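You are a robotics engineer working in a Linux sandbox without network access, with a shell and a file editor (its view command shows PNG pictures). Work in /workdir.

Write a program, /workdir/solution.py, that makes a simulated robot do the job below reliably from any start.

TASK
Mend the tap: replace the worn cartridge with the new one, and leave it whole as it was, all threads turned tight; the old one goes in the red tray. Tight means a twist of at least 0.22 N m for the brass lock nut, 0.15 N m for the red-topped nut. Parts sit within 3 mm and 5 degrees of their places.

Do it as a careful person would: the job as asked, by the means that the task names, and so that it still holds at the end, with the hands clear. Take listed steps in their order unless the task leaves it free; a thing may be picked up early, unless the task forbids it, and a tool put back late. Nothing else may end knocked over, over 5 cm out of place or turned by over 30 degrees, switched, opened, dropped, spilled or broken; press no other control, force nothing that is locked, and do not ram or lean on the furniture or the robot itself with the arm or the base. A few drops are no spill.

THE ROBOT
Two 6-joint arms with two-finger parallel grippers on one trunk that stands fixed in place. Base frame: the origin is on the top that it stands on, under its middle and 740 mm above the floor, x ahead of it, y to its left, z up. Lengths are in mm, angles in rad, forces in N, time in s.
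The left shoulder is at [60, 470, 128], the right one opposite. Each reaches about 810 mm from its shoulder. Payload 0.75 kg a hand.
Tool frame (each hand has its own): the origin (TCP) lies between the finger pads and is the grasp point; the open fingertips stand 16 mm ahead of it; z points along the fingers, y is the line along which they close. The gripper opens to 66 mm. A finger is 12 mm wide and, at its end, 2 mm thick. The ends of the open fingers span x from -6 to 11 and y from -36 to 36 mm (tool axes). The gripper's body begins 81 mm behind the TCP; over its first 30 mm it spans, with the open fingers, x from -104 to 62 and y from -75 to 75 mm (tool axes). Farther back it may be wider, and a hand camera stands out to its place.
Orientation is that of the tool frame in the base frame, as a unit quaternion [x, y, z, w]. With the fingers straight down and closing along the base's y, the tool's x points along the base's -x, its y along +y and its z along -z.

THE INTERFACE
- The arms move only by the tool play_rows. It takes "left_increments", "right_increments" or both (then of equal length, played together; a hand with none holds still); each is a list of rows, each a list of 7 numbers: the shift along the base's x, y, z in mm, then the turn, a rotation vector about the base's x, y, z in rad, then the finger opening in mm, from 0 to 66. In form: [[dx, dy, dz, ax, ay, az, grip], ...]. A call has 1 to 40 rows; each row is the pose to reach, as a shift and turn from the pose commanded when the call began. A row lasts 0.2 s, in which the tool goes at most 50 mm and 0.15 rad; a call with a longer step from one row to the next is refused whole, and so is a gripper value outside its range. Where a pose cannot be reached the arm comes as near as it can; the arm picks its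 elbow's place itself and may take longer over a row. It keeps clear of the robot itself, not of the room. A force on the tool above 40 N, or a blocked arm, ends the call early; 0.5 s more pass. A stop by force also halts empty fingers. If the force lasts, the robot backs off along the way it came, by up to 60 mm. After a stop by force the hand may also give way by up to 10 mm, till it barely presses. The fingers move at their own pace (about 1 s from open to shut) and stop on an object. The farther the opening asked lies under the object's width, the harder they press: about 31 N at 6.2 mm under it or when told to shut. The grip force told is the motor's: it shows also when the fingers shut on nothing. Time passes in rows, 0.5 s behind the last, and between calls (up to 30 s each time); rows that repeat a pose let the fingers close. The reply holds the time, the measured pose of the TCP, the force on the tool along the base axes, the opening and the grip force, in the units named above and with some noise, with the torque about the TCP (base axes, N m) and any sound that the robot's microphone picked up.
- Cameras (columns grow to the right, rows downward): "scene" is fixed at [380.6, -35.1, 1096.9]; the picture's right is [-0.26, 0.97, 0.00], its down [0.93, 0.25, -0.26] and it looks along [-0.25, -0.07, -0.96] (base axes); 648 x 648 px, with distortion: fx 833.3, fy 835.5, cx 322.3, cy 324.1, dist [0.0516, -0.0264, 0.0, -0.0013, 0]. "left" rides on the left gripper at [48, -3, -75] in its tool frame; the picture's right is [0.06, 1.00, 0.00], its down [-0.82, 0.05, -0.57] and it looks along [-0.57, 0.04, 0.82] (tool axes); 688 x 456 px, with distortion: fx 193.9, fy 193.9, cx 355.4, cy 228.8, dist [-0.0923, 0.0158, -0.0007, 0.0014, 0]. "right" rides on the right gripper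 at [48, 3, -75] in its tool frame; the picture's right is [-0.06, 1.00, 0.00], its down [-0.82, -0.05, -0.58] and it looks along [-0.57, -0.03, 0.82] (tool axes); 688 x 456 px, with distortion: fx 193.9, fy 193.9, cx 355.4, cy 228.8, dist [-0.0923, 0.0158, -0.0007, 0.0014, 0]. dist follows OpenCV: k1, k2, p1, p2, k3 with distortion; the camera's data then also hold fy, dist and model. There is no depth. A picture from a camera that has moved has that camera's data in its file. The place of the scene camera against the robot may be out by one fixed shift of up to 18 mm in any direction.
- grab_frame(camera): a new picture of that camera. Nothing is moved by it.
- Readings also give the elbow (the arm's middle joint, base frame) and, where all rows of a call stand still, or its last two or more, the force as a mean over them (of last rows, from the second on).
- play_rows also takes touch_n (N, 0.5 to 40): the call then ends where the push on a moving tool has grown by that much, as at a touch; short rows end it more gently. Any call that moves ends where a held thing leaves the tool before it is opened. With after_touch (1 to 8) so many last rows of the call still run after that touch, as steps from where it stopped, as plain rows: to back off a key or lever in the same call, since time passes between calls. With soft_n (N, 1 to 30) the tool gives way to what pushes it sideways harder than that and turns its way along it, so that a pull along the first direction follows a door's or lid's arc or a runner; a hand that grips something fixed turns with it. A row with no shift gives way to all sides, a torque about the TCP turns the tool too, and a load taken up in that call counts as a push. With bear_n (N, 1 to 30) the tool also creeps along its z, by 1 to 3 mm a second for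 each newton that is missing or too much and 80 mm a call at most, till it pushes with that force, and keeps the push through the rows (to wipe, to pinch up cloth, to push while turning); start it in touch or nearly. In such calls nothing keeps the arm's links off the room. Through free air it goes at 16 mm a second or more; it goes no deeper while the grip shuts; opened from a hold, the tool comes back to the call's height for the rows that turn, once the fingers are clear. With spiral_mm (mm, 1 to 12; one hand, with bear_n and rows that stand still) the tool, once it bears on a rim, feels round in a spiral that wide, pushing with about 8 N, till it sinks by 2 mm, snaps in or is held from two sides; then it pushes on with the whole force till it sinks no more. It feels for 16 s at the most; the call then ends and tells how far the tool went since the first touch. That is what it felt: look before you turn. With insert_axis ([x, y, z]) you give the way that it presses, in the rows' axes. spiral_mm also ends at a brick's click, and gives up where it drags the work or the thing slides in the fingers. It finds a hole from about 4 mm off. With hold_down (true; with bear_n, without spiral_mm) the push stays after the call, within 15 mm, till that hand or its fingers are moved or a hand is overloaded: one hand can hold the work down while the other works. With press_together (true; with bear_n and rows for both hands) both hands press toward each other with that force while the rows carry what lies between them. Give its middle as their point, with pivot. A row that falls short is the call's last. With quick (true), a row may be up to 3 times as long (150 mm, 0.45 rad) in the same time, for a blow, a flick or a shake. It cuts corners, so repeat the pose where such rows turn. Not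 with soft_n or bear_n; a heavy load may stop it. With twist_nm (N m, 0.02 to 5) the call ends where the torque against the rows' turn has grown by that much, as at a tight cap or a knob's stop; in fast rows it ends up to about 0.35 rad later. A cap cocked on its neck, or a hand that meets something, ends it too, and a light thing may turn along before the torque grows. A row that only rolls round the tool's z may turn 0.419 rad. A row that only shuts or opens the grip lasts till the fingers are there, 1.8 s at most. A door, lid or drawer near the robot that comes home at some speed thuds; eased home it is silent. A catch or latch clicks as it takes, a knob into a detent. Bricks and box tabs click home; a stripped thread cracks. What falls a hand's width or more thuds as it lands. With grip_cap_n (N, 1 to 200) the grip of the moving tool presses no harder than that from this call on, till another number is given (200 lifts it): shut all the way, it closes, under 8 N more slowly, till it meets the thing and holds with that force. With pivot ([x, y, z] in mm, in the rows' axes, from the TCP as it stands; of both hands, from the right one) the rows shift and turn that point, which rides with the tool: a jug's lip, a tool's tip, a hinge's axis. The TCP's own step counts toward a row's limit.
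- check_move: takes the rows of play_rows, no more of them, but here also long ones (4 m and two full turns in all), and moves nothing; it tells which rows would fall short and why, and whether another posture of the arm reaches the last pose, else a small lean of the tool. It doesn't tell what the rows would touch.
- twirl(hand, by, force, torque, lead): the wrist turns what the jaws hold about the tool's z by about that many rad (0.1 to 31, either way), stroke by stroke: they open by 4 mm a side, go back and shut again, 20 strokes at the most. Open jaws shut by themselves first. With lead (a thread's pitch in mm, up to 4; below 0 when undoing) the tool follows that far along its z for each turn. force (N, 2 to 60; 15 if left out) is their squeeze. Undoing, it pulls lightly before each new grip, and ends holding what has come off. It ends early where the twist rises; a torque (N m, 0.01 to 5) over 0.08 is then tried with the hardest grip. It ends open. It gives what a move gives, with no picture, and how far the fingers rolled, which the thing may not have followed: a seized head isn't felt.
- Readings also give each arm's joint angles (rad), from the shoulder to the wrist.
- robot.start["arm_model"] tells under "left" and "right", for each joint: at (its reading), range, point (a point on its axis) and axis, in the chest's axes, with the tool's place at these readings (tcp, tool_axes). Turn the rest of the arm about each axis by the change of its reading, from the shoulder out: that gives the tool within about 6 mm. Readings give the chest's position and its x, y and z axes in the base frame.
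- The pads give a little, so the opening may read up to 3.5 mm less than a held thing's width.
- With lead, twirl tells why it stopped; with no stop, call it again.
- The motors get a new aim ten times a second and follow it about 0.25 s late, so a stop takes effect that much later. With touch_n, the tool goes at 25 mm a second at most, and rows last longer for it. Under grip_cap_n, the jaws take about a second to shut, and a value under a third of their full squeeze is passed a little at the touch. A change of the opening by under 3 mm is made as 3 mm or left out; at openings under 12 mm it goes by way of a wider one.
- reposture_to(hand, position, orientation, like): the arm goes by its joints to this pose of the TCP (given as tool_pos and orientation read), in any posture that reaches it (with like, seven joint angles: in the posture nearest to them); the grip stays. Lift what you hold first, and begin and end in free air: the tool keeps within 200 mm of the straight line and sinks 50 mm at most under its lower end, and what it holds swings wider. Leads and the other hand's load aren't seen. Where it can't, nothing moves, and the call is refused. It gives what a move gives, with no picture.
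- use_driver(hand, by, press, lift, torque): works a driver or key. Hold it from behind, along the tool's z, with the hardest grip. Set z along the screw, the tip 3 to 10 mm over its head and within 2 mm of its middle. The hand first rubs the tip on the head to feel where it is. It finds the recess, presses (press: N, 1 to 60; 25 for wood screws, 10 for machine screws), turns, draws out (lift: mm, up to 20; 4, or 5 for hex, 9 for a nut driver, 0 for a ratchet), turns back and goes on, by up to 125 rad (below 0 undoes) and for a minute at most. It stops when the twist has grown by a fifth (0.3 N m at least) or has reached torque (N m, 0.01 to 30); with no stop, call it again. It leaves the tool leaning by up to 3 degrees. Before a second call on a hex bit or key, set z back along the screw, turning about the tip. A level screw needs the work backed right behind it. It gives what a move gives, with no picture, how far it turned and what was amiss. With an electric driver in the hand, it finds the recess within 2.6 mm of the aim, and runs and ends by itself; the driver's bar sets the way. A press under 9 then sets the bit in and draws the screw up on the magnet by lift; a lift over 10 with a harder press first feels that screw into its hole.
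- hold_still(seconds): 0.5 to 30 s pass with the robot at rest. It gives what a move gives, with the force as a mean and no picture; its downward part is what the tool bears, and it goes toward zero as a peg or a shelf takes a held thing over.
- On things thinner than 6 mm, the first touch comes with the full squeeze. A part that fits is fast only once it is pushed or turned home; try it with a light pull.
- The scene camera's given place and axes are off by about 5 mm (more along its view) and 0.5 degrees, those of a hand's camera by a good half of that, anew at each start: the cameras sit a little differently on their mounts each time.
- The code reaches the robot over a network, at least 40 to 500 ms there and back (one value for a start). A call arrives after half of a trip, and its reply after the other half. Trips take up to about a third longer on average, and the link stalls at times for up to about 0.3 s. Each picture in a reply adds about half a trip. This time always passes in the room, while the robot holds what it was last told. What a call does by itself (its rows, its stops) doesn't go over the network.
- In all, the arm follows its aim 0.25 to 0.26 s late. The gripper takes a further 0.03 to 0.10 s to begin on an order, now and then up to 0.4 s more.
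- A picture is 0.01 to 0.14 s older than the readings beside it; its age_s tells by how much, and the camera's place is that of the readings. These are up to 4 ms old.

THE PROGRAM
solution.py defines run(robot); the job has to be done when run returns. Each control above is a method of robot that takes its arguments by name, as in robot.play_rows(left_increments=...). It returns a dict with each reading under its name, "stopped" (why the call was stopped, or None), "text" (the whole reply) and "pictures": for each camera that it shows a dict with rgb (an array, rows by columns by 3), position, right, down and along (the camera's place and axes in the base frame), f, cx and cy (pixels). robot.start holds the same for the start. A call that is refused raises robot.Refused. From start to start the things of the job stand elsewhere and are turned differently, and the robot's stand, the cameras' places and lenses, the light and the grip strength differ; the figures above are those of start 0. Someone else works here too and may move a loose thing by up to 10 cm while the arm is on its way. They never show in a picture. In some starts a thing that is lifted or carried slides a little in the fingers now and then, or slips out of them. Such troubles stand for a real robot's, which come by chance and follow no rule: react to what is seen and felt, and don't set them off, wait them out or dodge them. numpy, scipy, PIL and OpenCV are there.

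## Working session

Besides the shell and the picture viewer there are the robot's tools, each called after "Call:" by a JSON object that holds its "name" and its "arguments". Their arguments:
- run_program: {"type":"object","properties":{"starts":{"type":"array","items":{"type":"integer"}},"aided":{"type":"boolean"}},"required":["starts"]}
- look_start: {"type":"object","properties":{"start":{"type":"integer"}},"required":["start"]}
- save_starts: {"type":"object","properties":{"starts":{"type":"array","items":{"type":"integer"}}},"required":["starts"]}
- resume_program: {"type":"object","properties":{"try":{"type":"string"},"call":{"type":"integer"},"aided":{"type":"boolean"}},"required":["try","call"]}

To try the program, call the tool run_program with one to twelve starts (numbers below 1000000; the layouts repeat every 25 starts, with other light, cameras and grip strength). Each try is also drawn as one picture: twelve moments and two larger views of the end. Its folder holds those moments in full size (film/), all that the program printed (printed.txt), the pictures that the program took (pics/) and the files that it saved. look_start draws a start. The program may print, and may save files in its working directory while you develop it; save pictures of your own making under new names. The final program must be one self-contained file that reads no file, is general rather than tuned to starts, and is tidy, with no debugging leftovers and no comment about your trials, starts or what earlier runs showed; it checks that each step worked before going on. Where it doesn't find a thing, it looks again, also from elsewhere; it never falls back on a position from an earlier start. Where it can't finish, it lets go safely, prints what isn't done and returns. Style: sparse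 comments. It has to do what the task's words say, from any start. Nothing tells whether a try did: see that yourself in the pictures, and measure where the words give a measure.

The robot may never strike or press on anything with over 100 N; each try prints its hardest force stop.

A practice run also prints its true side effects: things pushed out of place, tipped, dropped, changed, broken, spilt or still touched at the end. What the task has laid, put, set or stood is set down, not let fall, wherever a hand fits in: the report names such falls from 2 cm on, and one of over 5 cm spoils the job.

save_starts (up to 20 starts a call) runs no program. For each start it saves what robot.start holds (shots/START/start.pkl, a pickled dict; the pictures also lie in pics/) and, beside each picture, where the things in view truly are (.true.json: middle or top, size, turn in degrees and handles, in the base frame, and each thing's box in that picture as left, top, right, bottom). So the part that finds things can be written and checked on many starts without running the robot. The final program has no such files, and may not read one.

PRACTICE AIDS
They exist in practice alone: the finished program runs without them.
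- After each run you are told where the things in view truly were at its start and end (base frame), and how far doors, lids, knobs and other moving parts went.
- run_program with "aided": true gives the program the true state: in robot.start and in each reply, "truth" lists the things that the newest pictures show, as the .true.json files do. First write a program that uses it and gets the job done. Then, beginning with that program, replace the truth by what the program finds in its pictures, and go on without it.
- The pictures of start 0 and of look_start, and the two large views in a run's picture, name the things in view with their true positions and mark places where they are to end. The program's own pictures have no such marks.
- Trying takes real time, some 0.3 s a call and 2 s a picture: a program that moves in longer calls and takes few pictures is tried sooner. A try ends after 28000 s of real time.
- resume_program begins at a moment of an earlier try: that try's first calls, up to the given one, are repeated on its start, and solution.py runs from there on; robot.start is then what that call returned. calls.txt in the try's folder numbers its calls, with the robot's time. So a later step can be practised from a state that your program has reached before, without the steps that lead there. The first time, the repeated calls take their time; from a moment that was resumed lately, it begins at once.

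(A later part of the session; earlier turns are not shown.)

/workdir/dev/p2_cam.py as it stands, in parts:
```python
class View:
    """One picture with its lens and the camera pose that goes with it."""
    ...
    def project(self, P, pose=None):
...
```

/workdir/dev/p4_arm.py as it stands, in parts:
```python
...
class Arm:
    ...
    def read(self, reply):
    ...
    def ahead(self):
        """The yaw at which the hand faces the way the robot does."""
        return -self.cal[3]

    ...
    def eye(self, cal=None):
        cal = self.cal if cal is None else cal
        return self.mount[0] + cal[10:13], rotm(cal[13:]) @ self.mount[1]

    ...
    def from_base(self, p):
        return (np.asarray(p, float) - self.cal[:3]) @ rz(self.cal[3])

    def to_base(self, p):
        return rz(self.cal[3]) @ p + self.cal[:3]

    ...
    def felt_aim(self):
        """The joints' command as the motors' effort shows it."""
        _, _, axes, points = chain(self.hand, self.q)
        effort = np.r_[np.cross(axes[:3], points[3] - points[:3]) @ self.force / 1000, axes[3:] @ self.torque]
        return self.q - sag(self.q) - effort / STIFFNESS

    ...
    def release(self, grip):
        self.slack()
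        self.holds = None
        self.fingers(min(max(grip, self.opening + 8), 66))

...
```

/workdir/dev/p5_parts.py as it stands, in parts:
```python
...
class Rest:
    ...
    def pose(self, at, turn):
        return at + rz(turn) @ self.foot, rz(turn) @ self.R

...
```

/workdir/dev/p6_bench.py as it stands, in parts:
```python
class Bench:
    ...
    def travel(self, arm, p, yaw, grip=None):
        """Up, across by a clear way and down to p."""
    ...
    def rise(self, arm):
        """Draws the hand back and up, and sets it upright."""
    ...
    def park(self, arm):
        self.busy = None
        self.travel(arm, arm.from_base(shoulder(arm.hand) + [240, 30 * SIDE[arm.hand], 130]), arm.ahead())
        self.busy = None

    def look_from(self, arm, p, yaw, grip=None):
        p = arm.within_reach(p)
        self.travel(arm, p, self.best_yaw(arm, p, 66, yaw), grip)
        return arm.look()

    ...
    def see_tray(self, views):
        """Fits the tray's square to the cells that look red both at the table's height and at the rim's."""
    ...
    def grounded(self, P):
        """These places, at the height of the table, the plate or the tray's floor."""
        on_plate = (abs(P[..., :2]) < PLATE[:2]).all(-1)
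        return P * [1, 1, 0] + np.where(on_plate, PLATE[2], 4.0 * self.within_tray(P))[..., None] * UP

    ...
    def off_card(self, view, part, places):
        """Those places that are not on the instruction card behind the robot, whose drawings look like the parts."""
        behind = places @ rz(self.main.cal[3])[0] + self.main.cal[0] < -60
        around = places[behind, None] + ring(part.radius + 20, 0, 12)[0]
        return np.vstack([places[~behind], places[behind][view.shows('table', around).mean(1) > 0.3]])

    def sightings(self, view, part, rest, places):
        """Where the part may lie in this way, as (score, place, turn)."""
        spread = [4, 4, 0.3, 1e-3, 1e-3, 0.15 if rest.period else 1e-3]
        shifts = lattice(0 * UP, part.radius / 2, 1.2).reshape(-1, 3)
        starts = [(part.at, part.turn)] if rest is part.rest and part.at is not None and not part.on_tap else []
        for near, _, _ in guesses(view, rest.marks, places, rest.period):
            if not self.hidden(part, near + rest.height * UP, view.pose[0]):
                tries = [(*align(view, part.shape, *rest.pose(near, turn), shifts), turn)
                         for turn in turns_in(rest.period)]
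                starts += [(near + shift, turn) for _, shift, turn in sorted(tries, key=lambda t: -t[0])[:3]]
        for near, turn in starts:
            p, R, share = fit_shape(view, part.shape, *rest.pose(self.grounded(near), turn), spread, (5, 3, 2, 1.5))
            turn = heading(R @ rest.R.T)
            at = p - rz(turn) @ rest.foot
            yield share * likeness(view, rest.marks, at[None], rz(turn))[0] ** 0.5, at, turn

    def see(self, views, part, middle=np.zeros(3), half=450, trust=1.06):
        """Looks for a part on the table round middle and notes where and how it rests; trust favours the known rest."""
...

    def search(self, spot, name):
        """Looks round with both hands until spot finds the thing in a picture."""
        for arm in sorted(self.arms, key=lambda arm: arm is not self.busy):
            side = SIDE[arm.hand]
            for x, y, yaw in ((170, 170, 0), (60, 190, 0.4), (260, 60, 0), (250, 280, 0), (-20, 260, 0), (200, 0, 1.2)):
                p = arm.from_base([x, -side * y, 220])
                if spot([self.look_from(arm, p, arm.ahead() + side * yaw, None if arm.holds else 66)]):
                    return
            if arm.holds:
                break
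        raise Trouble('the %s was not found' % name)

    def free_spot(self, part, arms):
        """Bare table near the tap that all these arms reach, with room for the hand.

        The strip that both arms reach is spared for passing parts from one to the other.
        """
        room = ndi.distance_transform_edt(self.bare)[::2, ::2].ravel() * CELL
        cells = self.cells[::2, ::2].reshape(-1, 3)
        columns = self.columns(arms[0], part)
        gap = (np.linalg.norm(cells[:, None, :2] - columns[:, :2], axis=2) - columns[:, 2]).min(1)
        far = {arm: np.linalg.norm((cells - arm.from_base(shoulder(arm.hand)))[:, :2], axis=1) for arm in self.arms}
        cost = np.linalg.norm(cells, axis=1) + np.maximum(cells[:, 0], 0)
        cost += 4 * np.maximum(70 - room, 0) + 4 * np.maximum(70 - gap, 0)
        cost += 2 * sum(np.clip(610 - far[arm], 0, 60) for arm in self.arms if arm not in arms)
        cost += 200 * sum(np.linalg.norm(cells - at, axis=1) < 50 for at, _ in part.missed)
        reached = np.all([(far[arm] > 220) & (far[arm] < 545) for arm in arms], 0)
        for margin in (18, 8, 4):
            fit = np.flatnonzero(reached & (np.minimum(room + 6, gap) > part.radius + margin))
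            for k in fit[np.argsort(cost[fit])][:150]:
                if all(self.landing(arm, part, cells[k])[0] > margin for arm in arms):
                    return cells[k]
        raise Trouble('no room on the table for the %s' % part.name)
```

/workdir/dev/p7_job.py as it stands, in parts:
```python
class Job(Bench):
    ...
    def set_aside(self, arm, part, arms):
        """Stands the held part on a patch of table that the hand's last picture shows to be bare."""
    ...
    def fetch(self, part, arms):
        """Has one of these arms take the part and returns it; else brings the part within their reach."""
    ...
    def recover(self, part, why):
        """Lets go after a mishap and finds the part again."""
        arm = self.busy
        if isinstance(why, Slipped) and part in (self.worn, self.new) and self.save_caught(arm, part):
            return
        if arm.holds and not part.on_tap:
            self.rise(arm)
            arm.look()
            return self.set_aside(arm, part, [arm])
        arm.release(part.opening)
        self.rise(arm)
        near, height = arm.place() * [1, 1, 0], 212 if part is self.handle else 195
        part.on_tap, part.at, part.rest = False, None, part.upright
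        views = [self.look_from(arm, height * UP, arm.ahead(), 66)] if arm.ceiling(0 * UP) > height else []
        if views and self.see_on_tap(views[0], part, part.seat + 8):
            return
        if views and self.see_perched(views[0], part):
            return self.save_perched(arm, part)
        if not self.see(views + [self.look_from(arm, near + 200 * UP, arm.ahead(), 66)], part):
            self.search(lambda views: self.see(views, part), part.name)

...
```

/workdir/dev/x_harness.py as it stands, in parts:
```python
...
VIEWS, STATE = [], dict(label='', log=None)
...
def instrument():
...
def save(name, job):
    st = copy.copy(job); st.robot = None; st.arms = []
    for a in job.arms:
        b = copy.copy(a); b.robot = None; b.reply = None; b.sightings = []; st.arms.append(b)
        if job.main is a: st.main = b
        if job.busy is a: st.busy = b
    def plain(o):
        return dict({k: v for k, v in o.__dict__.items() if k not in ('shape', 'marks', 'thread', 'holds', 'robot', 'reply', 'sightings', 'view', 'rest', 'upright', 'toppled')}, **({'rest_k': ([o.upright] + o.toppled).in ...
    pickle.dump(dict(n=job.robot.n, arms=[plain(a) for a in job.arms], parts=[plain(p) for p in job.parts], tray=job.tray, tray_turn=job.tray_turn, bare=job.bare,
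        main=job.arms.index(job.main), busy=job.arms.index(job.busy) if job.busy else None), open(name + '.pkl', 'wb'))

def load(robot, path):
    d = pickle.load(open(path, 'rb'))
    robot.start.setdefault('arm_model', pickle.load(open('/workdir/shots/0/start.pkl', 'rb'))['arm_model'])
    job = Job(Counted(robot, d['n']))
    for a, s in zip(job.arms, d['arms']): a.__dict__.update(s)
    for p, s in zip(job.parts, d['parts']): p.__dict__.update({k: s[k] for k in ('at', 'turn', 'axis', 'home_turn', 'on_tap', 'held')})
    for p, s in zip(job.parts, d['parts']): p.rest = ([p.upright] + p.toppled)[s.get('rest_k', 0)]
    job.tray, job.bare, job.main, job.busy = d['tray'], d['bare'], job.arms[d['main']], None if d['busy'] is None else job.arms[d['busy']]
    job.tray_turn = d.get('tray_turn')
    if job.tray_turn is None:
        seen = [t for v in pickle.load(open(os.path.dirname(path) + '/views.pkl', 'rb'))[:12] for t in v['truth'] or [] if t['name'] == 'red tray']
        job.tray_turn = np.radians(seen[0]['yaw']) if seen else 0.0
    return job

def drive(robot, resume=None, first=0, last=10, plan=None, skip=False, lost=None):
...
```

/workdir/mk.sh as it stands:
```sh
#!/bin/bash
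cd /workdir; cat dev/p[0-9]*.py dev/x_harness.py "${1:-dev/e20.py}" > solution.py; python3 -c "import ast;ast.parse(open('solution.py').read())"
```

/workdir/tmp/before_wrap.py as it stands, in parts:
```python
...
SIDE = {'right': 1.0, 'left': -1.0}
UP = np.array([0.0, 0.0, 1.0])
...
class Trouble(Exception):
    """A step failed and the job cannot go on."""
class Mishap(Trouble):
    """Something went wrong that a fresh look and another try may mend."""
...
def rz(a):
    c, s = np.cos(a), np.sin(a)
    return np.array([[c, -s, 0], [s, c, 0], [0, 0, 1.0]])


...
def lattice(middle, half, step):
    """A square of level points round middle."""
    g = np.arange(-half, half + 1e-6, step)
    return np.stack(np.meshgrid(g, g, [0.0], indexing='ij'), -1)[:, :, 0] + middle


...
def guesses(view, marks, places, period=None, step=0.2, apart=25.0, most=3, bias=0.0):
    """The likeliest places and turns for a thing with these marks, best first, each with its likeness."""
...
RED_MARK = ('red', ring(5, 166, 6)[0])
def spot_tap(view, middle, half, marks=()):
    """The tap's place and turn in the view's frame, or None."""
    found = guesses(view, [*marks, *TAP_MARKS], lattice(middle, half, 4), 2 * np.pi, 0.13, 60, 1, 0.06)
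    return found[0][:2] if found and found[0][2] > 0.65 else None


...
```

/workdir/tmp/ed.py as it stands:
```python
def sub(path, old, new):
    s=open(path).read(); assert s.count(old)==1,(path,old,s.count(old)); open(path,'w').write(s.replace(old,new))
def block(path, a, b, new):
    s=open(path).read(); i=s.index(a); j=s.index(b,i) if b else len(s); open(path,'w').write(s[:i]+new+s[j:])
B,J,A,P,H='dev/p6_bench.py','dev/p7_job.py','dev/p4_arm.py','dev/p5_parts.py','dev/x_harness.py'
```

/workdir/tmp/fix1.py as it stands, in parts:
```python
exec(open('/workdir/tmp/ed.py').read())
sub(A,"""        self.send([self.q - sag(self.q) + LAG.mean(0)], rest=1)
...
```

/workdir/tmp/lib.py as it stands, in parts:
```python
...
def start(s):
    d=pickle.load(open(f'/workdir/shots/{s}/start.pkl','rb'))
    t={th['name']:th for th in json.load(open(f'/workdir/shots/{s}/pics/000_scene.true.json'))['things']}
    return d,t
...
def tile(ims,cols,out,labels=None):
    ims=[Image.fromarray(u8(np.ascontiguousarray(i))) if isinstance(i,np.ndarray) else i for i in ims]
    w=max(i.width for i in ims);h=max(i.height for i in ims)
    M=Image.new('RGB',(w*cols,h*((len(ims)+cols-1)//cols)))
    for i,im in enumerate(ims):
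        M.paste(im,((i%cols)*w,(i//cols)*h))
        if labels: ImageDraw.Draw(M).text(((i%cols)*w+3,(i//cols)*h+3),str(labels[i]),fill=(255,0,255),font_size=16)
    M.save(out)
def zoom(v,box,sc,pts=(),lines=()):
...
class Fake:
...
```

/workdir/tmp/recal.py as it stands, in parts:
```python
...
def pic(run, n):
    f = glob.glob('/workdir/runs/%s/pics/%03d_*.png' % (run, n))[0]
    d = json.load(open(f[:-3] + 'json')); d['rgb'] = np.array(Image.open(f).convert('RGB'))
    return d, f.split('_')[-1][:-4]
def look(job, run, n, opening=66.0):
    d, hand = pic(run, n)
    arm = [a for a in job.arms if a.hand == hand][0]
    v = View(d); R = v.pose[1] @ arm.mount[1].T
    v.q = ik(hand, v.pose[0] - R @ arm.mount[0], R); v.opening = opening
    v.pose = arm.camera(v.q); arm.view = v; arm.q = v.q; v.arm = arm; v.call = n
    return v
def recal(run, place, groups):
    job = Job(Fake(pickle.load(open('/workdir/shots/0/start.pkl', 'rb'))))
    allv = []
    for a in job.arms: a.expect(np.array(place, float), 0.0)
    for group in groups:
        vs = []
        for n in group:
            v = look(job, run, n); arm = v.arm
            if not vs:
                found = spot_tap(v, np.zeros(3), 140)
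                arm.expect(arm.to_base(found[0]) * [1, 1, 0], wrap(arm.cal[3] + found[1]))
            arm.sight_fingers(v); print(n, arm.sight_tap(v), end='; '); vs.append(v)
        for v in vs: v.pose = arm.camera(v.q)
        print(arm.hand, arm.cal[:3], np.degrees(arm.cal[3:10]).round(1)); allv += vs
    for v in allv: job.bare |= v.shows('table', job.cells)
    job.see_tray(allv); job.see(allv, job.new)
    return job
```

```bash
cd /workdir; python3 - <<'EOF'
exec(open('/workdir/tmp/ed.py').read())
sub(B, "guesses(view, rest.marks, places, rest.period):", "guesses(view, rest.marks, self.off_card(view, part, places), rest.period):")
block(B, "    def search(self, spot, name):", "    def free_spot(", '''    def overview(self):
        """The scene camera's picture, placed by where it first showed the tap."""
        if self.busy and not self.busy.holds:
            self.park(self.busy)
        view, back = View(self.robot.grab_frame(camera='scene')['pictures']['scene']), rz(self.main.ahead())
        view.pose = back @ (view.pose[0] - self.landmark), back @ view.pose[1]
        return view

    def search(self, spot, name):
        """Looks round with both hands, then with the scene camera, until spot finds the thing in a picture."""
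        vantages = ((170, 170, 0), (60, 190, 0.4), (-20, 260, 0), (-130, 300, 0), (250, 280, 0), (260, 60, 0),
                    (200, 0, 1.2))
        for arm in sorted(self.arms, key=lambda arm: arm is not self.busy):
            side = SIDE[arm.hand]
            for x, y, yaw in vantages:
                p = arm.from_base([x, -side * y, 220])
                if spot([self.look_from(arm, p, arm.ahead() + side * yaw, None if arm.holds else 66)]):
                    return
            if arm.holds:
                break
        if not spot([self.overview()]):
            raise Trouble('the %s was not found' % name)

''')
sub(J, """        arm = self.busy
        if isinstance(why, Slipped)""", """        arm = self.busy or self.main
        if isinstance(why, Slipped)""")
sub(H, "tray_turn=job.tray_turn, bare", "tray_turn=job.tray_turn, landmark=job.landmark, bare")
sub(H, "    job.tray_turn = d.get('tray_turn')\n", "    job.tray_turn = d.get('tray_turn'); job.landmark = d.get('landmark', job.main.cal[:3])\n")
EOF
cat > tmp/t2.py <<'EOF'
exec(open('/workdir/tmp/recal.py').read())
run = '067_start324'
job = recal(run, (115, -100, 0), [(27, 30, 34, 38, 42, 46), (6, 9, 13, 17, 21)])
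d, _ = pic(run, 3); job.landmark = spot_tap(View(d), np.array([100., 0, 0]), 400, [RED_MARK])[0]; print('landmark', job.landmark)
job.main = job.arms[0]
job.red.on_tap = False; job.red.at = None
print(job.see([look(job, run, 159)], job.red), job.main.to_base(job.red.at), job.main.to_base(job.new.at))
job.handle.held = (-27.5 * UP, np.eye(3))
job.robot.n = 0; save('/workdir/tmp/j324', job)
# scene view test on the film's last frame
im = Image.open('/workdir/runs/%s/film/11_366s.png' % run).convert('RGB').crop((120, 0, 520, 400)).resize((648, 648), Image.LANCZOS)
d['rgb'] = np.array(im)
job.robot.grab_frame = lambda camera: {'pictures': {'scene': d}}
log = print
v = job.overview()
for part in job.parts:
    at, rest, on = part.at, part.rest, part.on_tap
    part.at = None; part.on_tap = False
    import time; t = time.time()
    ok = job.see([v], part); print(part.name, ok, ok and job.main.to_base(part.at), '%.1f s' % (time.time() - t))
    part.at, part.rest, part.on_tap = at, rest, on
t0 = job.tray; print(job.see_tray([v]), job.tray - t0)
EOF
python3 tmp/t2.py
```

```text
27 True; 30 True; 34 False; 38 True; 42 True; 46 True; right [ 111.72 -100.77   -4.29] [ 0.4 -0.  -0.2  0.9  1.2 -0.4 -2.2]
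6 True; 9 True; 13 False; 17 True; 21 True; left [119.1  -98.02   1.61] [ 1.1  0.  -0.1 -0.1 -2.6  1.4 -0.8]
landmark [ 109.94 -116.19    0.  ]
True [ -15.9  -138.38   -4.32] [ 277.49 -141.14   -4.32]
   see red-topped nut 0.91 [-132.2  -39.5   -0. ] tilt 0.00 turn 0.00
red-topped nut True [ -20.21 -141.16   -4.29] 0.3 s
   see cross handle 0.87 [-304.  -232.9   -0. ] tilt 0.00 turn -0.08
cross handle True [-190.61 -335.81   -4.3 ] 8.1 s
   see dome cover 0.42
dome cover False False 0.3 s
   see lock nut 0.42
lock nut False False 0.2 s
   see worn cartridge 0.42
worn cartridge False False 0.2 s
   see new cartridge 0.71 [165.1 -41.   -0. ] tilt 0.00 turn 0.00
new cartridge True [ 277.09 -140.64   -4.29] 0.3 s
   tray 1047.06 [ 15.  257.5   4. ] -0.63
True [0.  2.5 0. ]
```

```bash
cd /workdir; cat > dev/e26.py <<'EOF'


def run(robot):
    drive(robot, '/workdir/tmp/j324.pkl', 1, 2, lost=('right', 107, True))
EOF
./mk.sh dev/e26.py
```

```text
(no output)
```

Call:
{"name": "resume_program", "arguments": {"try": "067_start324", "call": 107, "aided": true}}

```text
start 324: the program ran to its end; ended at 197 s after 10 calls; force stops 0; side effects: none; picture: runs/068_start324/film.png
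truly, at the start (base frame, mm): new cartridge middle [279.0, -140.0, 44.0], turned 99.0 degrees; cross handle middle [115.0, -100.0, 138.0], turned 90.0 degrees; gold dome cover middle [115.0, -100.0, 99.0], turned 90.0 degrees; red-topped nut top [-135.0, -100.0, 0.0], turned 90.0 degrees; scrap tray top [132.0, 154.0, 4.0], turned 56.0 degrees
truly, at the end (base frame, mm): new cartridge middle [279.0, -140.0, 44.0], turned 99.0 degrees; cross handle middle [18.0, -218.0, 14.0], turned 159.0 degrees; brass lock nut middle [115.0, -100.0, 95.0], turned 90.0 degrees; gold dome cover middle [115.0, -100.0, 99.0], turned 90.0 degrees; red-topped nut top [-135.0, -100.0, 0.0], turned 90.0 degrees; worn cartridge middle [115.0, -100.0, 120.0], turned 90.0 degrees; scrap tray top [132.0, 154.0, 4.0], turned 56.0 degrees; tap leaflet middle [-228.0, -27.0, 133.0], turned 72.0 degrees; red tray middle [132.0, 154.0, 15.0], turned 56.0 degrees
lost
1 strip cross handle     from call 108  t=197 real=33 at=[ -96.7 -117.4   -0. ] axis=[0. 0.]
end at call 117
```

```bash
cd /workdir; sed -i "s/107/108/" dev/e26.py; ./mk.sh dev/e26.py
```

```text
(no output)
```

Call:
{"name": "resume_program", "arguments": {"try": "067_start324", "call": 108, "aided": true}}

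```text
start 324: the program ran to its end; ended at 201 s after 10 calls; force stops 0; side effects: none; picture: runs/069_start324/film.png
truly, at the start (base frame, mm): new cartridge middle [279.0, -140.0, 44.0], turned 99.0 degrees; cross handle middle [115.0, -100.0, 138.0], turned 90.0 degrees; gold dome cover middle [115.0, -100.0, 99.0], turned 90.0 degrees; red-topped nut top [-135.0, -100.0, 0.0], turned 90.0 degrees; scrap tray top [132.0, 154.0, 4.0], turned 56.0 degrees
truly, at the end (base frame, mm): new cartridge middle [279.0, -140.0, 44.0], turned 99.0 degrees; cross handle middle [22.0, -221.0, 14.0], turned 134.0 degrees; brass lock nut middle [115.0, -100.0, 95.0], turned 90.0 degrees; gold dome cover middle [115.0, -100.0, 99.0], turned 90.0 degrees; red-topped nut top [-135.0, -100.0, 0.0], turned 90.0 degrees; worn cartridge middle [115.0, -100.0, 120.0], turned 90.0 degrees; scrap tray top [132.0, 154.0, 4.0], turned 56.0 degrees; tap leaflet middle [-228.0, -27.0, 133.0], turned 72.0 degrees; red tray middle [132.0, 154.0, 15.0], turned 56.0 degrees
lost
1 strip cross handle     from call 109  t=201 real=34 at=[ -92.9 -121.    -0.1] axis=[0. 0.]
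end at call 118
```

```bash
cd /workdir; grep -v " fit " runs/069_start324/log.txt | cut -c1-200 | head -20; sed -n 92,114p runs/067_start324/calls.txt | tr '\n' ';'; echo; sed -n 104,114p runs/069_start324/calls.txt | tr '\n' ';'; ls runs/069_start324/pics | tail -8
```

```text
#109 LOOK lost drive<run<<module> [('new cartr', [279.0, -140.0, 44.0], 99.0, 0), ('cross han', [24.0, -220.0, 28.0], 134.0, 1), ('gold dome', [115.0, -100.0, 99.0], 90.0, 0), ('worn cart', [115.0, -1
==== 1 strip cross handle
#110 t=188 r slack<release<recover        p=[ -90.4 -122.1   41.7] tilt=[-0.3 -0.7] yaw=-0.01 open=33.8 gf=2 F=[-0.7 -0.7  0. ] Mz=-0.09 dev=[ 0 -3 -1 -6 -3  2]  
#111 t=189 r fingers<release<recover      p=[ -90.2 -121.5   42. ] tilt=[-0.3 -0.5] yaw=-0.01 open=48.8 gf=0 F=[-1.4  2.  -2. ] Mz=-0.12 dev=[ 1 -2 -1 -5  0  8]  
#112 t=192 r move<rise<recover            p=[ -89.6 -121.1  197.3] tilt=[-0.4 -0.1] yaw=-0.01 open=48.8 gf=0 F=[ 0.6  0.  -4.4] Mz=0.02 dev=[ 3 -7 -7 -1  1  6]  
#113 t=194 r move<travel<look_from        p=[ -90.1 -121.3  213.3] tilt=[-0.   0.3] yaw=-0.00 open=48.8 gf=0 F=[ 1.2  1.3 -4.1] Mz=0.13 dev=[ 4 -8 -8  0  2  6]  
#114 t=196 r move<travel<look_from        p=[ -0.3  -0.1 212.7] tilt=[-0.   0.3] yaw=-0.00 open=65.8 gf=0 F=[-2.  -8.1 -3.9] Mz=-0.11 dev=[ -5   8 -10  -1   4  -4]  
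#115 LOOK strip cross handle look_from<recover<carry_out [('new cartr', [279.0, -140.0, 44.0], 99.0, 0), ('cross han', [22.0, -221.0, 14.0], 134.0, 0), ('brass loc', [115.0, -100.0, 95.0], 90.0, 0), (
   on tap cross handle [  0.1  -0.2 123.6] yaw 0.36 share 0.24 like 0.51
   perched cross handle 0.36
#116 t=200 r move<travel<look_from        p=[ -88.4 -120.5  213. ] tilt=[-0.1  0.1] yaw=-0.01 open=65.8 gf=0 F=[0.6 6.5 1.9] Mz=0.13 dev=[  8 -10   6   0   2   8]  
#117 t=201 r move<travel<look_from        p=[ -89.6 -121.4  198.8] tilt=[-0.1 -0.3] yaw=-0.01 open=65.8 gf=0 F=[0.6 0.7 2.9] Mz=0.11 dev=[ 5  4  6 -2 -2  6]  
#118 LOOK strip cross handle look_from<recover<carry_out [('new cartr', [279.0, -140.0, 44.0], 99.0, 0), ('cross han', [22.0, -221.0, 14.0], 134.0, 0), ('gold dome', [115.0, -100.0, 99.0], 90.0, 0), (
   see cross handle 0.85 [ -92.9 -121.    -0.1] tilt 0.00 turn 0.77
92 158.6 s play_rows;93 159.8 s play_rows;94 162.2 s play_rows;95 162.2 s grab_frame;96 164.2 s play_rows;97 167.1 s play_rows;98 168.5 s play_rows;99 168.6 s grab_frame;100 171.7 s play_rows;101 172.9 s play_rows;102 174.1 s play_rows;103 175.3 s play_rows;104 176.7 s play_rows;105 178.2 s play_rows;106 180.4 s play_rows;107 183.5 s play_rows;108 185.7 s play_rows;109 186.7 s play_rows;110 188.3 s play_rows;111 191.0 s play_rows;112 192.2 s play_rows;113 194.6 s play_rows;114 194.7 s grab_frame;
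104 176.7 s play_rows;105 178.2 s play_rows;106 180.4 s play_rows;107 183.5 s play_rows;108 186.1 s play_rows;109 186.2 s grab_frame;110 187.8 s play_rows;111 188.9 s play_rows;112 192.3 s play_rows;113 193.6 s play_rows;114 195.9 s play_rows;137_right.json
137_right.png
144_right.json
144_right.png
147_right.json
147_right.png
```

```bash
cd /workdir; sed -i "s/108, True/111, False/" dev/e26.py; ./mk.sh dev/e26.py
```

```text
(no output)
```

Call:
{"name": "resume_program", "arguments": {"try": "067_start324", "call": 111, "aided": false}}

```text
start 324: the program ran to its end; ended at 204 s after 10 calls; force stops 0; side effects: none; picture: runs/070_start324/film.png
truly, at the start (base frame, mm): new cartridge middle [279.0, -140.0, 44.0], turned 99.0 degrees; cross handle middle [115.0, -100.0, 138.0], turned 90.0 degrees; gold dome cover middle [115.0, -100.0, 99.0], turned 90.0 degrees; red-topped nut top [-135.0, -100.0, 0.0], turned 90.0 degrees; scrap tray top [132.0, 154.0, 4.0], turned 56.0 degrees
truly, at the end (base frame, mm): new cartridge middle [279.0, -140.0, 44.0], turned 99.0 degrees; cross handle middle [22.0, -220.0, 14.0], turned 134.0 degrees; brass lock nut middle [115.0, -100.0, 95.0], turned 90.0 degrees; gold dome cover middle [115.0, -100.0, 99.0], turned 90.0 degrees; red-topped nut top [-135.0, -100.0, 0.0], turned 90.0 degrees; worn cartridge middle [115.0, -100.0, 120.0], turned 90.0 degrees; scrap tray top [132.0, 154.0, 4.0], turned 56.0 degrees; tap leaflet middle [-228.0, -27.0, 133.0], turned 72.0 degrees; red tray middle [132.0, 154.0, 15.0], turned 56.0 degrees
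lost
1 strip cross handle     from call 112  t=204 real=32 at=[ -92.7 -120.2   -0.1] axis=[0. 0.]
end at call 121
```

```bash
cd /workdir; cat > dev/e27.py <<'EOF'


def run(robot):
    instrument()
    job = load(robot, '/workdir/tmp/j324.pkl'); STATE.update(job=job, plan={}, k=-1); job.robot.n = 107
    for a in job.arms: a.read(robot.start); a.aim = a.felt_aim(); a.grip = a.opening
    arm, part = job.arms[0], job.handle
    job.busy = arm; arm.grip = 0
    try:
        for spot, scene in (((-183, -329, 0), False), ((-235, -365, 0), True)):
            if scene:
                while not job.fetch(part, [arm]): pass
            arm.holds, arm.gap = part, arm.opening; part.on_tap, part.at = False, None
            job.travel(arm, arm.from_base(spot) + 60 * UP, arm.ahead() + 0.3)
            arm.release(55); job.rise(arm); job.travel(arm, arm.from_base([20, -220, 200]), arm.ahead())
            if scene:
                def search(spot, name):
                    if not spot([job.overview()]): raise Trouble('not found')
                job.search = search
            job.recover(part, Mishap('lost'))
            print('found', arm.to_base(part.at).round(), part.rest.tilt, 'call', job.robot.n)
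        while not job.fetch(part, [arm]): pass
        job.set_aside(arm, part, [arm])
        print('set', arm.to_base(part.at).round(), 'call', job.robot.n)
    except Exception as e:
        print('FAILED at call', job.robot.n, repr(e)); print(traceback.format_exc()[-900:])
EOF
./mk.sh dev/e27.py
```

```text
(no output)
```

Call:
{"name": "resume_program", "arguments": {"try": "067_start324", "call": 107, "aided": true}}

```text
start 324: the program ran to its end; ended at 339 s after 53 calls; force stops 0; side effects: none; picture: runs/071_start324/film.png
truly, at the start (base frame, mm): new cartridge middle [279.0, -140.0, 44.0], turned 99.0 degrees; cross handle middle [115.0, -100.0, 138.0], turned 90.0 degrees; gold dome cover middle [115.0, -100.0, 99.0], turned 90.0 degrees; red-topped nut top [-135.0, -100.0, 0.0], turned 90.0 degrees; scrap tray top [132.0, 154.0, 4.0], turned 56.0 degrees
truly, at the end (base frame, mm): new cartridge middle [279.0, -140.0, 44.0], turned 99.0 degrees; cross handle middle [-230.0, -340.0, 18.0], turned -160.0 degrees; brass lock nut middle [115.0, -100.0, 95.0], turned 90.0 degrees; gold dome cover middle [115.0, -100.0, 99.0], turned 90.0 degrees; red-topped nut top [-135.0, -100.0, 0.0], turned 90.0 degrees; worn cartridge middle [115.0, -100.0, 120.0], turned 90.0 degrees; scrap tray top [132.0, 154.0, 4.0], turned 56.0 degrees; red tray middle [132.0, 154.0, 15.0], turned 56.0 degrees
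found [-186. -331.   -4.] 0 call 132
FAILED at call 160 Trouble('not found')
Traceback (most recent call last):
  File "solution.py", line 1775, in run
    job.recover(part, Mishap('lost'))
    ~~~~~~~~~~~^^^^^^^^^^^^^^^^^^^^^^
  File "solution.py", line 1587, in recover
    self.search(lambda views: self.see(views, part), part.name)
    ~~~~~~~~~~~^^^^^^^^^^^^^^^^^^^^^^^^^^^^^^^^^^^^^^^^^^^^^^^^
  File "solution.py", line 1773, in search
    if not spot([job.overview()]): raise Trouble('not found')
                                   ^^^^^^^^^^^^^^^^^^^^^^^^^^
<run_path>.Trouble: not found
```

```bash
cd /workdir; grep -v " fit " runs/071_start324/log.txt | cut -c1-170 | tail -32; ls runs/071_start324/pics | tail -6; python3 -c "
from PIL import Image; import glob
f=sorted(glob.glob('runs/071_start324/pics/*scene.png'))[-1]
im=Image.open(f); a=im.resize((800,800), Image.LANCZOS); b=im.crop((350,80,510,240)).resize((800,800), Image.LANCZOS); c=Image.new('RGB',(1600,800)); c.paste(a,(0,0)); c.paste(b,(800,0)); c.save('tmp/a.png')"
```

```text
#133 t=281 r move<travel<close_in         p=[-301.4 -228.7  225.4] tilt=[ 0.1 -0. ] yaw=0.27 open=49.0 gf=0 F=[ 5.2 -3.  -3.9] Mz=-0.10 dev=[-1  3 -6 -1 -1 -7]  
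#134 t=283 r move<travel<close_in         p=[-298.9 -227.6  121.1] tilt=[-0.2 -0.1] yaw=0.27 open=49.0 gf=0 F=[-0.7 -1.2  2.9] Mz=-0.09 dev=[-4  7  3 -1  2 -1]  
#135 LOOK  close_in<pick<fetch [('new cartr', [279.0, -140.0, 44.0], 99.0, 0), ('cross han', [-186.0, -330.0, 14.0], 151.0, 0), ('gold dome', [115.0, -100.0, 99.0], 90.0,
   see cross handle 0.79 [-298.5 -228.1    0. ] tilt 0.00 turn -0.49
#136 t=286 r move<close_in<pick           p=[-299.  -228.6   50.6] tilt=[ 0.1 -0.2] yaw=0.30 open=49.0 gf=0 F=[-0.6  0.3  3.4] Mz=-0.15 dev=[ 2  4  7 -2 -1 -5]  
#137 LOOK  close_in<pick<fetch [('new cartr', [279.0, -140.0, 44.0], 99.0, 0), ('cross han', [-186.0, -330.0, 14.0], 151.0, 0), ('gold dome', [115.0, -100.0, 99.0], 90.0,
#138 t=288 r lower<close_in<pick          p=[-299.6 -228.1   38.2] tilt=[ 0.4 -0.3] yaw=0.29 open=49.0 gf=0 F=[-1.2 -1.1  3.9] Mz=0.14 dev=[-7  0 12 -3 -8  9]  
#139 t=289 r lower<close_in<pick          p=[-298.7 -228.5   26.5] tilt=[ 0.4 -0.3] yaw=0.29 open=49.0 gf=0 F=[-1.4 -0.2  3.1] Mz=0.12 dev=[-6  2  9 -3 -7  6]  
#140 t=290 r fingers<grip<pick            p=[-298.8 -228.2   26.2] tilt=[ 0.3 -0.1] yaw=0.29 open=33.2 gf=33 F=[-2.   1.2  4.6] Mz=0.07 dev=[-7  2  7  0 -2  6]  
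#141 t=292 r move<travel<run              p=[-299.2 -228.3  128.4] tilt=[ 0.  -0.2] yaw=0.30 open=33.2 gf=32 F=[-1.  -0.2 -6. ] Mz=-0.13 dev=[ -4 -13  -8  -1   0  -4]  
#142 t=294 r move<travel<run              p=[-348.9 -262.3  126.8] tilt=[ 0.1 -0.1] yaw=0.30 open=33.2 gf=33 F=[ 6.7 -1.6 -2.6] Mz=0.19 dev=[  4   3 -10   0   3  10]  
#143 t=295 r move<travel<run              p=[-348.2 -262.3   62.7] tilt=[ 0.4 -0.1] yaw=0.29 open=33.2 gf=33 F=[-0.7 -0.3  2.3] Mz=0.12 dev=[-5  3  6  0 -3  5]  
#144 t=296 r slack<release<run            p=[-348.6 -262.4   62.6] tilt=[ 0.3 -0.2] yaw=0.29 open=33.2 gf=32 F=[ 0.4 -0.9 -0.7] Mz=-0.06 dev=[ 1 -3 -1 -3  2  3]  
#145 t=298 r fingers<release<run          p=[-348.3 -261.6   62.7] tilt=[0.5 0.2] yaw=0.30 open=55.2 gf=0 F=[ 1.4 -0.4  0. ] Mz=0.04 dev=[-1 -3  0  5  0 -2]  
#146 t=301 r move<rise<run                p=[-347.3 -261.   195.7] tilt=[0.2 0.3] yaw=0.30 open=55.2 gf=0 F=[-0.8  1.1 -4.7] Mz=0.03 dev=[  2  -8 -11   1   3   1]  
#147 t=302 r move<travel<run              p=[-346.8 -260.6  205.1] tilt=[-0.1  0.2] yaw=0.30 open=55.2 gf=0 F=[-1.1 -0.3 -4.5] Mz=-0.07 dev=[ -4 -10  -9   2   2  -5]  
#148 t=305 r move<travel<run              p=[ -92.6 -116.2  204.5] tilt=[ 0.2 -0.1] yaw=-0.01 open=55.2 gf=0 F=[-0.5 -5.4 -3.5] Mz=-0.10 dev=[-6  0 -4  2 -3 -8]  
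#149 t=306 r slack<release<recover        p=[ -92.6 -116.4  204.5] tilt=[ 0.2 -0.2] yaw=-0.01 open=55.2 gf=0 F=[-0.1 -1.9 -1.8] Mz=0.02 dev=[ 0 -3  0  0 -2  0]  
#150 t=308 r fingers<release<recover      p=[ -92.4 -116.5  204.5] tilt=[ 0.2 -0.2] yaw=-0.01 open=63.2 gf=0 F=[ 0.6  1.3 -0.4] Mz=0.02 dev=[ 1 -3 -1  0 -2  1]  
#151 t=309 r move<rise<recover            p=[ -92.4 -116.5  204.5] tilt=[ 0.2 -0.2] yaw=-0.01 open=63.2 gf=0 F=[-0.1  2.   0.2] Mz=0.02 dev=[ 1 -3  0  0 -1  1]  
#152 t=310 r move<travel<look_from        p=[ -92.  -116.3  213.4] tilt=[0.1 0.2] yaw=-0.01 open=63.2 gf=0 F=[-1.2  0.6 -4.1] Mz=-0.09 dev=[-5 -9 -7  1  1 -6]  
#153 t=312 r move<travel<look_from        p=[  0.1   0.8 212.6] tilt=[-0.1  0.2] yaw=-0.00 open=66.0 gf=0 F=[-1.8 -7.9 -3.9] Mz=-0.11 dev=[-4  6 -7  0  3 -4]  
#154 LOOK  look_from<recover<run [('new cartr', [279.0, -140.0, 44.0], 99.0, 0), ('brass loc', [115.0, -100.0, 95.0], 90.0, 0), ('gold dome', [115.0, -100.0, 99.0], 90.0,
   on tap cross handle [ -0.6  -0.  127.5] yaw 0.02 share 0.27 like 0.51
   perched cross handle 0.36
#155 t=316 r move<travel<look_from        p=[ -90.7 -116.9  212.7] tilt=[-0.   0.1] yaw=-0.01 open=66.0 gf=0 F=[0.5 6.8 2.3] Mz=0.12 dev=[ 9 -8  5  0  2  8]  
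#156 t=317 r move<travel<look_from        p=[ -91.8 -116.8  198.9] tilt=[ 0.1 -0.4] yaw=-0.01 open=66.0 gf=0 F=[0.9 0.6 3.3] Mz=0.10 dev=[ 6  4  6  0 -2  4]  
#157 LOOK  look_from<recover<run [('new cartr', [279.0, -140.0, 44.0], 99.0, 0), ('gold dome', [115.0, -100.0, 99.0], 90.0, 0), ('worn cart', [115.0, -100.0, 120.0], 90.0
   see cross handle 0.42
#158 t=335 r move<travel<park             p=[ -93.2 -116.5  261.2] tilt=[-0. -0.] yaw=-0.01 open=66.0 gf=0 F=[ 1.9 -4.7 -4.1] Mz=0.13 dev=[ 3  5 -9 -1  3  5]  
#159 t=339 r move<travel<park             p=[ 186.5 -341.7  261.6] tilt=[-0.2 -0. ] yaw=-0.01 open=66.0 gf=0 F=[-5.4  0.8 -3.8] Mz=-0.11 dev=[-3  4 -7  0 -2 -3]  
   see cross handle 0.42
189_right.json
189_right.png
193_right.json
193_right.png
197_scene.json
197_scene.png
```

View /workdir/tmp/a.png

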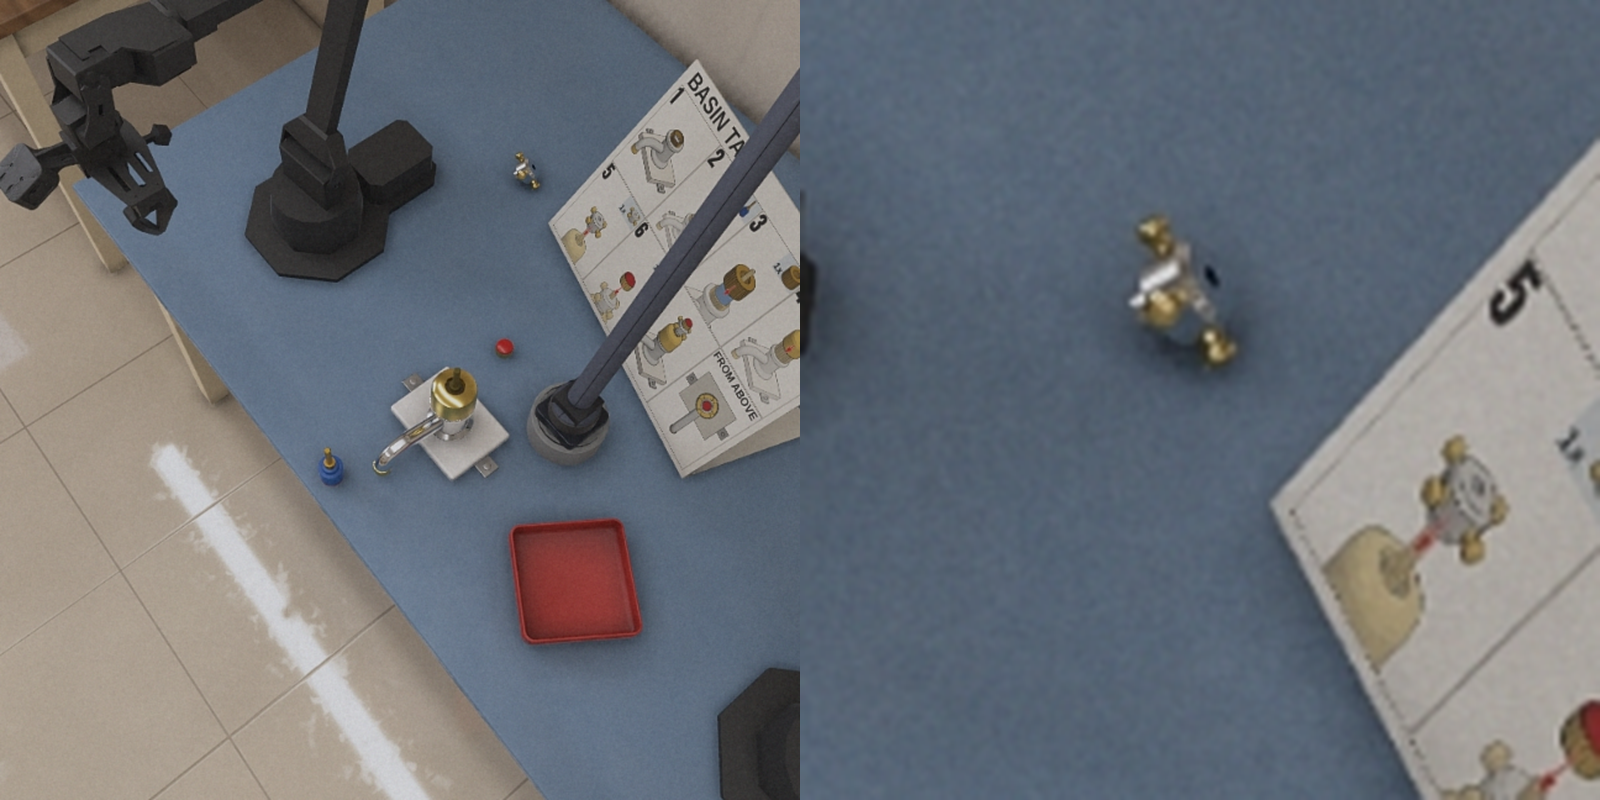

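```bash
cd /workdir; cat > tmp/t3.py <<'EOF'
exec(open('/workdir/tmp/recal.py').read())
run = '071_start324'
job = load(Fake(pickle.load(open('/workdir/shots/0/start.pkl','rb'))), '/workdir/tmp/j324.pkl')
d, _ = pic(run, 197)
job.robot = Fake(None); job.robot.grab_frame = lambda camera: {'pictures': {'scene': d}}
job.busy = None
v = job.overview(); part = job.handle; part.at = None; part.on_tap = False
places = job.grounded(lattice(np.zeros(3), 450, 4))
for rest in [part.upright] + part.toppled:
    g = guesses(v, rest.marks, job.off_card(v, part, places), rest.period)
    print(rest.tilt, [(job.main.to_base(a).round(), round(t, 2), round(s, 2)) for a, t, s in g])
    print('    ', [(round(s, 2), job.main.to_base(a).round()[:2], round(t, 2)) for s, a, t in job.sightings(v, part, rest, places)])
c = v.project(job.main.from_base([-230, -340, 18]))
ims = [zoom(v, (c[0] - 40, c[1] - 40, c[0] + 40, c[1] + 40), 6)]
for k in 'brass', 'other', 'table':
    ims.append(zoom(np.repeat(v.colours[k][..., None] * 255., 3, 2), (c[0] - 40, c[1] - 40, c[0] + 40, c[1] + 40), 6))
tile(ims, 4, '/workdir/tmp/a.png')
EOF
python3 tmp/t3.py
```

```text
0 [(array([  86., -123.,    9.]), np.float64(-0.82), np.float64(0.92)), (array([-222., -197.,   -4.]), np.float64(0.13), np.float64(0.89)), (array([-244., -225.,   -4.]), np.float64(0.2), np.float64(0.84))]
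     [(np.float64(0.15), array([-209., -209.]), np.float64(0.42)), (np.float64(0.22), array([-208., -209.]), np.float64(-0.8)), (np.float64(0.15), array([-209., -210.]), np.float64(0.14)), (np.float64(0.23), array([-253., -213.]), np.float64(-0.8)), (np.float64(0.11), array([-253., -212.]), np.float64(0.75)), (np.float64(0.14), array([-253., -212.]), np.float64(0.47))]
0.82 [(array([  95., -116.,    9.]), np.float64(-1.94), np.float64(0.95)), (array([-217., -206.,   -4.]), np.float64(-0.41), np.float64(0.92)), (array([-202., -193.,   -4.]), np.float64(2.63), np.float64(0.89))]
     [(np.float64(0.14), array([-208., -210.]), np.float64(0.8)), (np.float64(0.17), array([-203., -203.]), np.float64(1.12)), (np.float64(0.12), array([-208., -209.]), np.float64(0.62)), (np.float64(0.15), array([-203., -202.]), np.float64(1.13)), (np.float64(0.19), array([-208., -207.]), np.float64(2.56)), (np.float64(0.13), array([-206., -209.]), np.float64(0.88))]
0.6 [(array([-226., -205.,   -4.]), np.float64(-0.2), np.float64(0.98)), (array([  85., -123.,    9.]), np.float64(-2.03), np.float64(0.95)), (array([  98., -112.,    9.]), np.float64(-1.75), np.float64(0.95))]
     [(np.float64(0.15), array([-208., -210.]), np.float64(1.11)), (np.float64(0.14), array([-205., -209.]), np.float64(1.52)), (np.float64(0.14), array([-205., -207.]), np.float64(1.27))]
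0.6 [(array([  83., -125.,    9.]), np.float64(-3.0), np.float64(0.95)), (array([  96., -114.,    9.]), np.float64(-3.02), np.float64(0.95)), (array([-222., -201.,   -4.]), np.float64(-2.53), np.float64(0.89))]
     [(np.float64(0.14), array([-205., -208.]), np.float64(0.36)), (np.float64(0.21), array([-206., -209.]), np.float64(0.31)), (np.float64(0.14), array([-207., -210.]), np.float64(1.05))]
3.141592653589793 [(array([  83., -126.,    9.]), np.float64(-0.83), np.float64(0.92)), (array([-249., -229.,   -4.]), np.float64(0.2), np.float64(0.87)), (array([  96., -111.,    9.]), np.float64(-0.87), np.float64(0.8))]
     [(np.float64(0.22), array([-250., -237.]), np.float64(0.04)), (np.float64(0.17), array([-244., -246.]), np.float64(-0.7)), (np.float64(0.29), array([-250., -241.]), np.float64(-0.25))]
```

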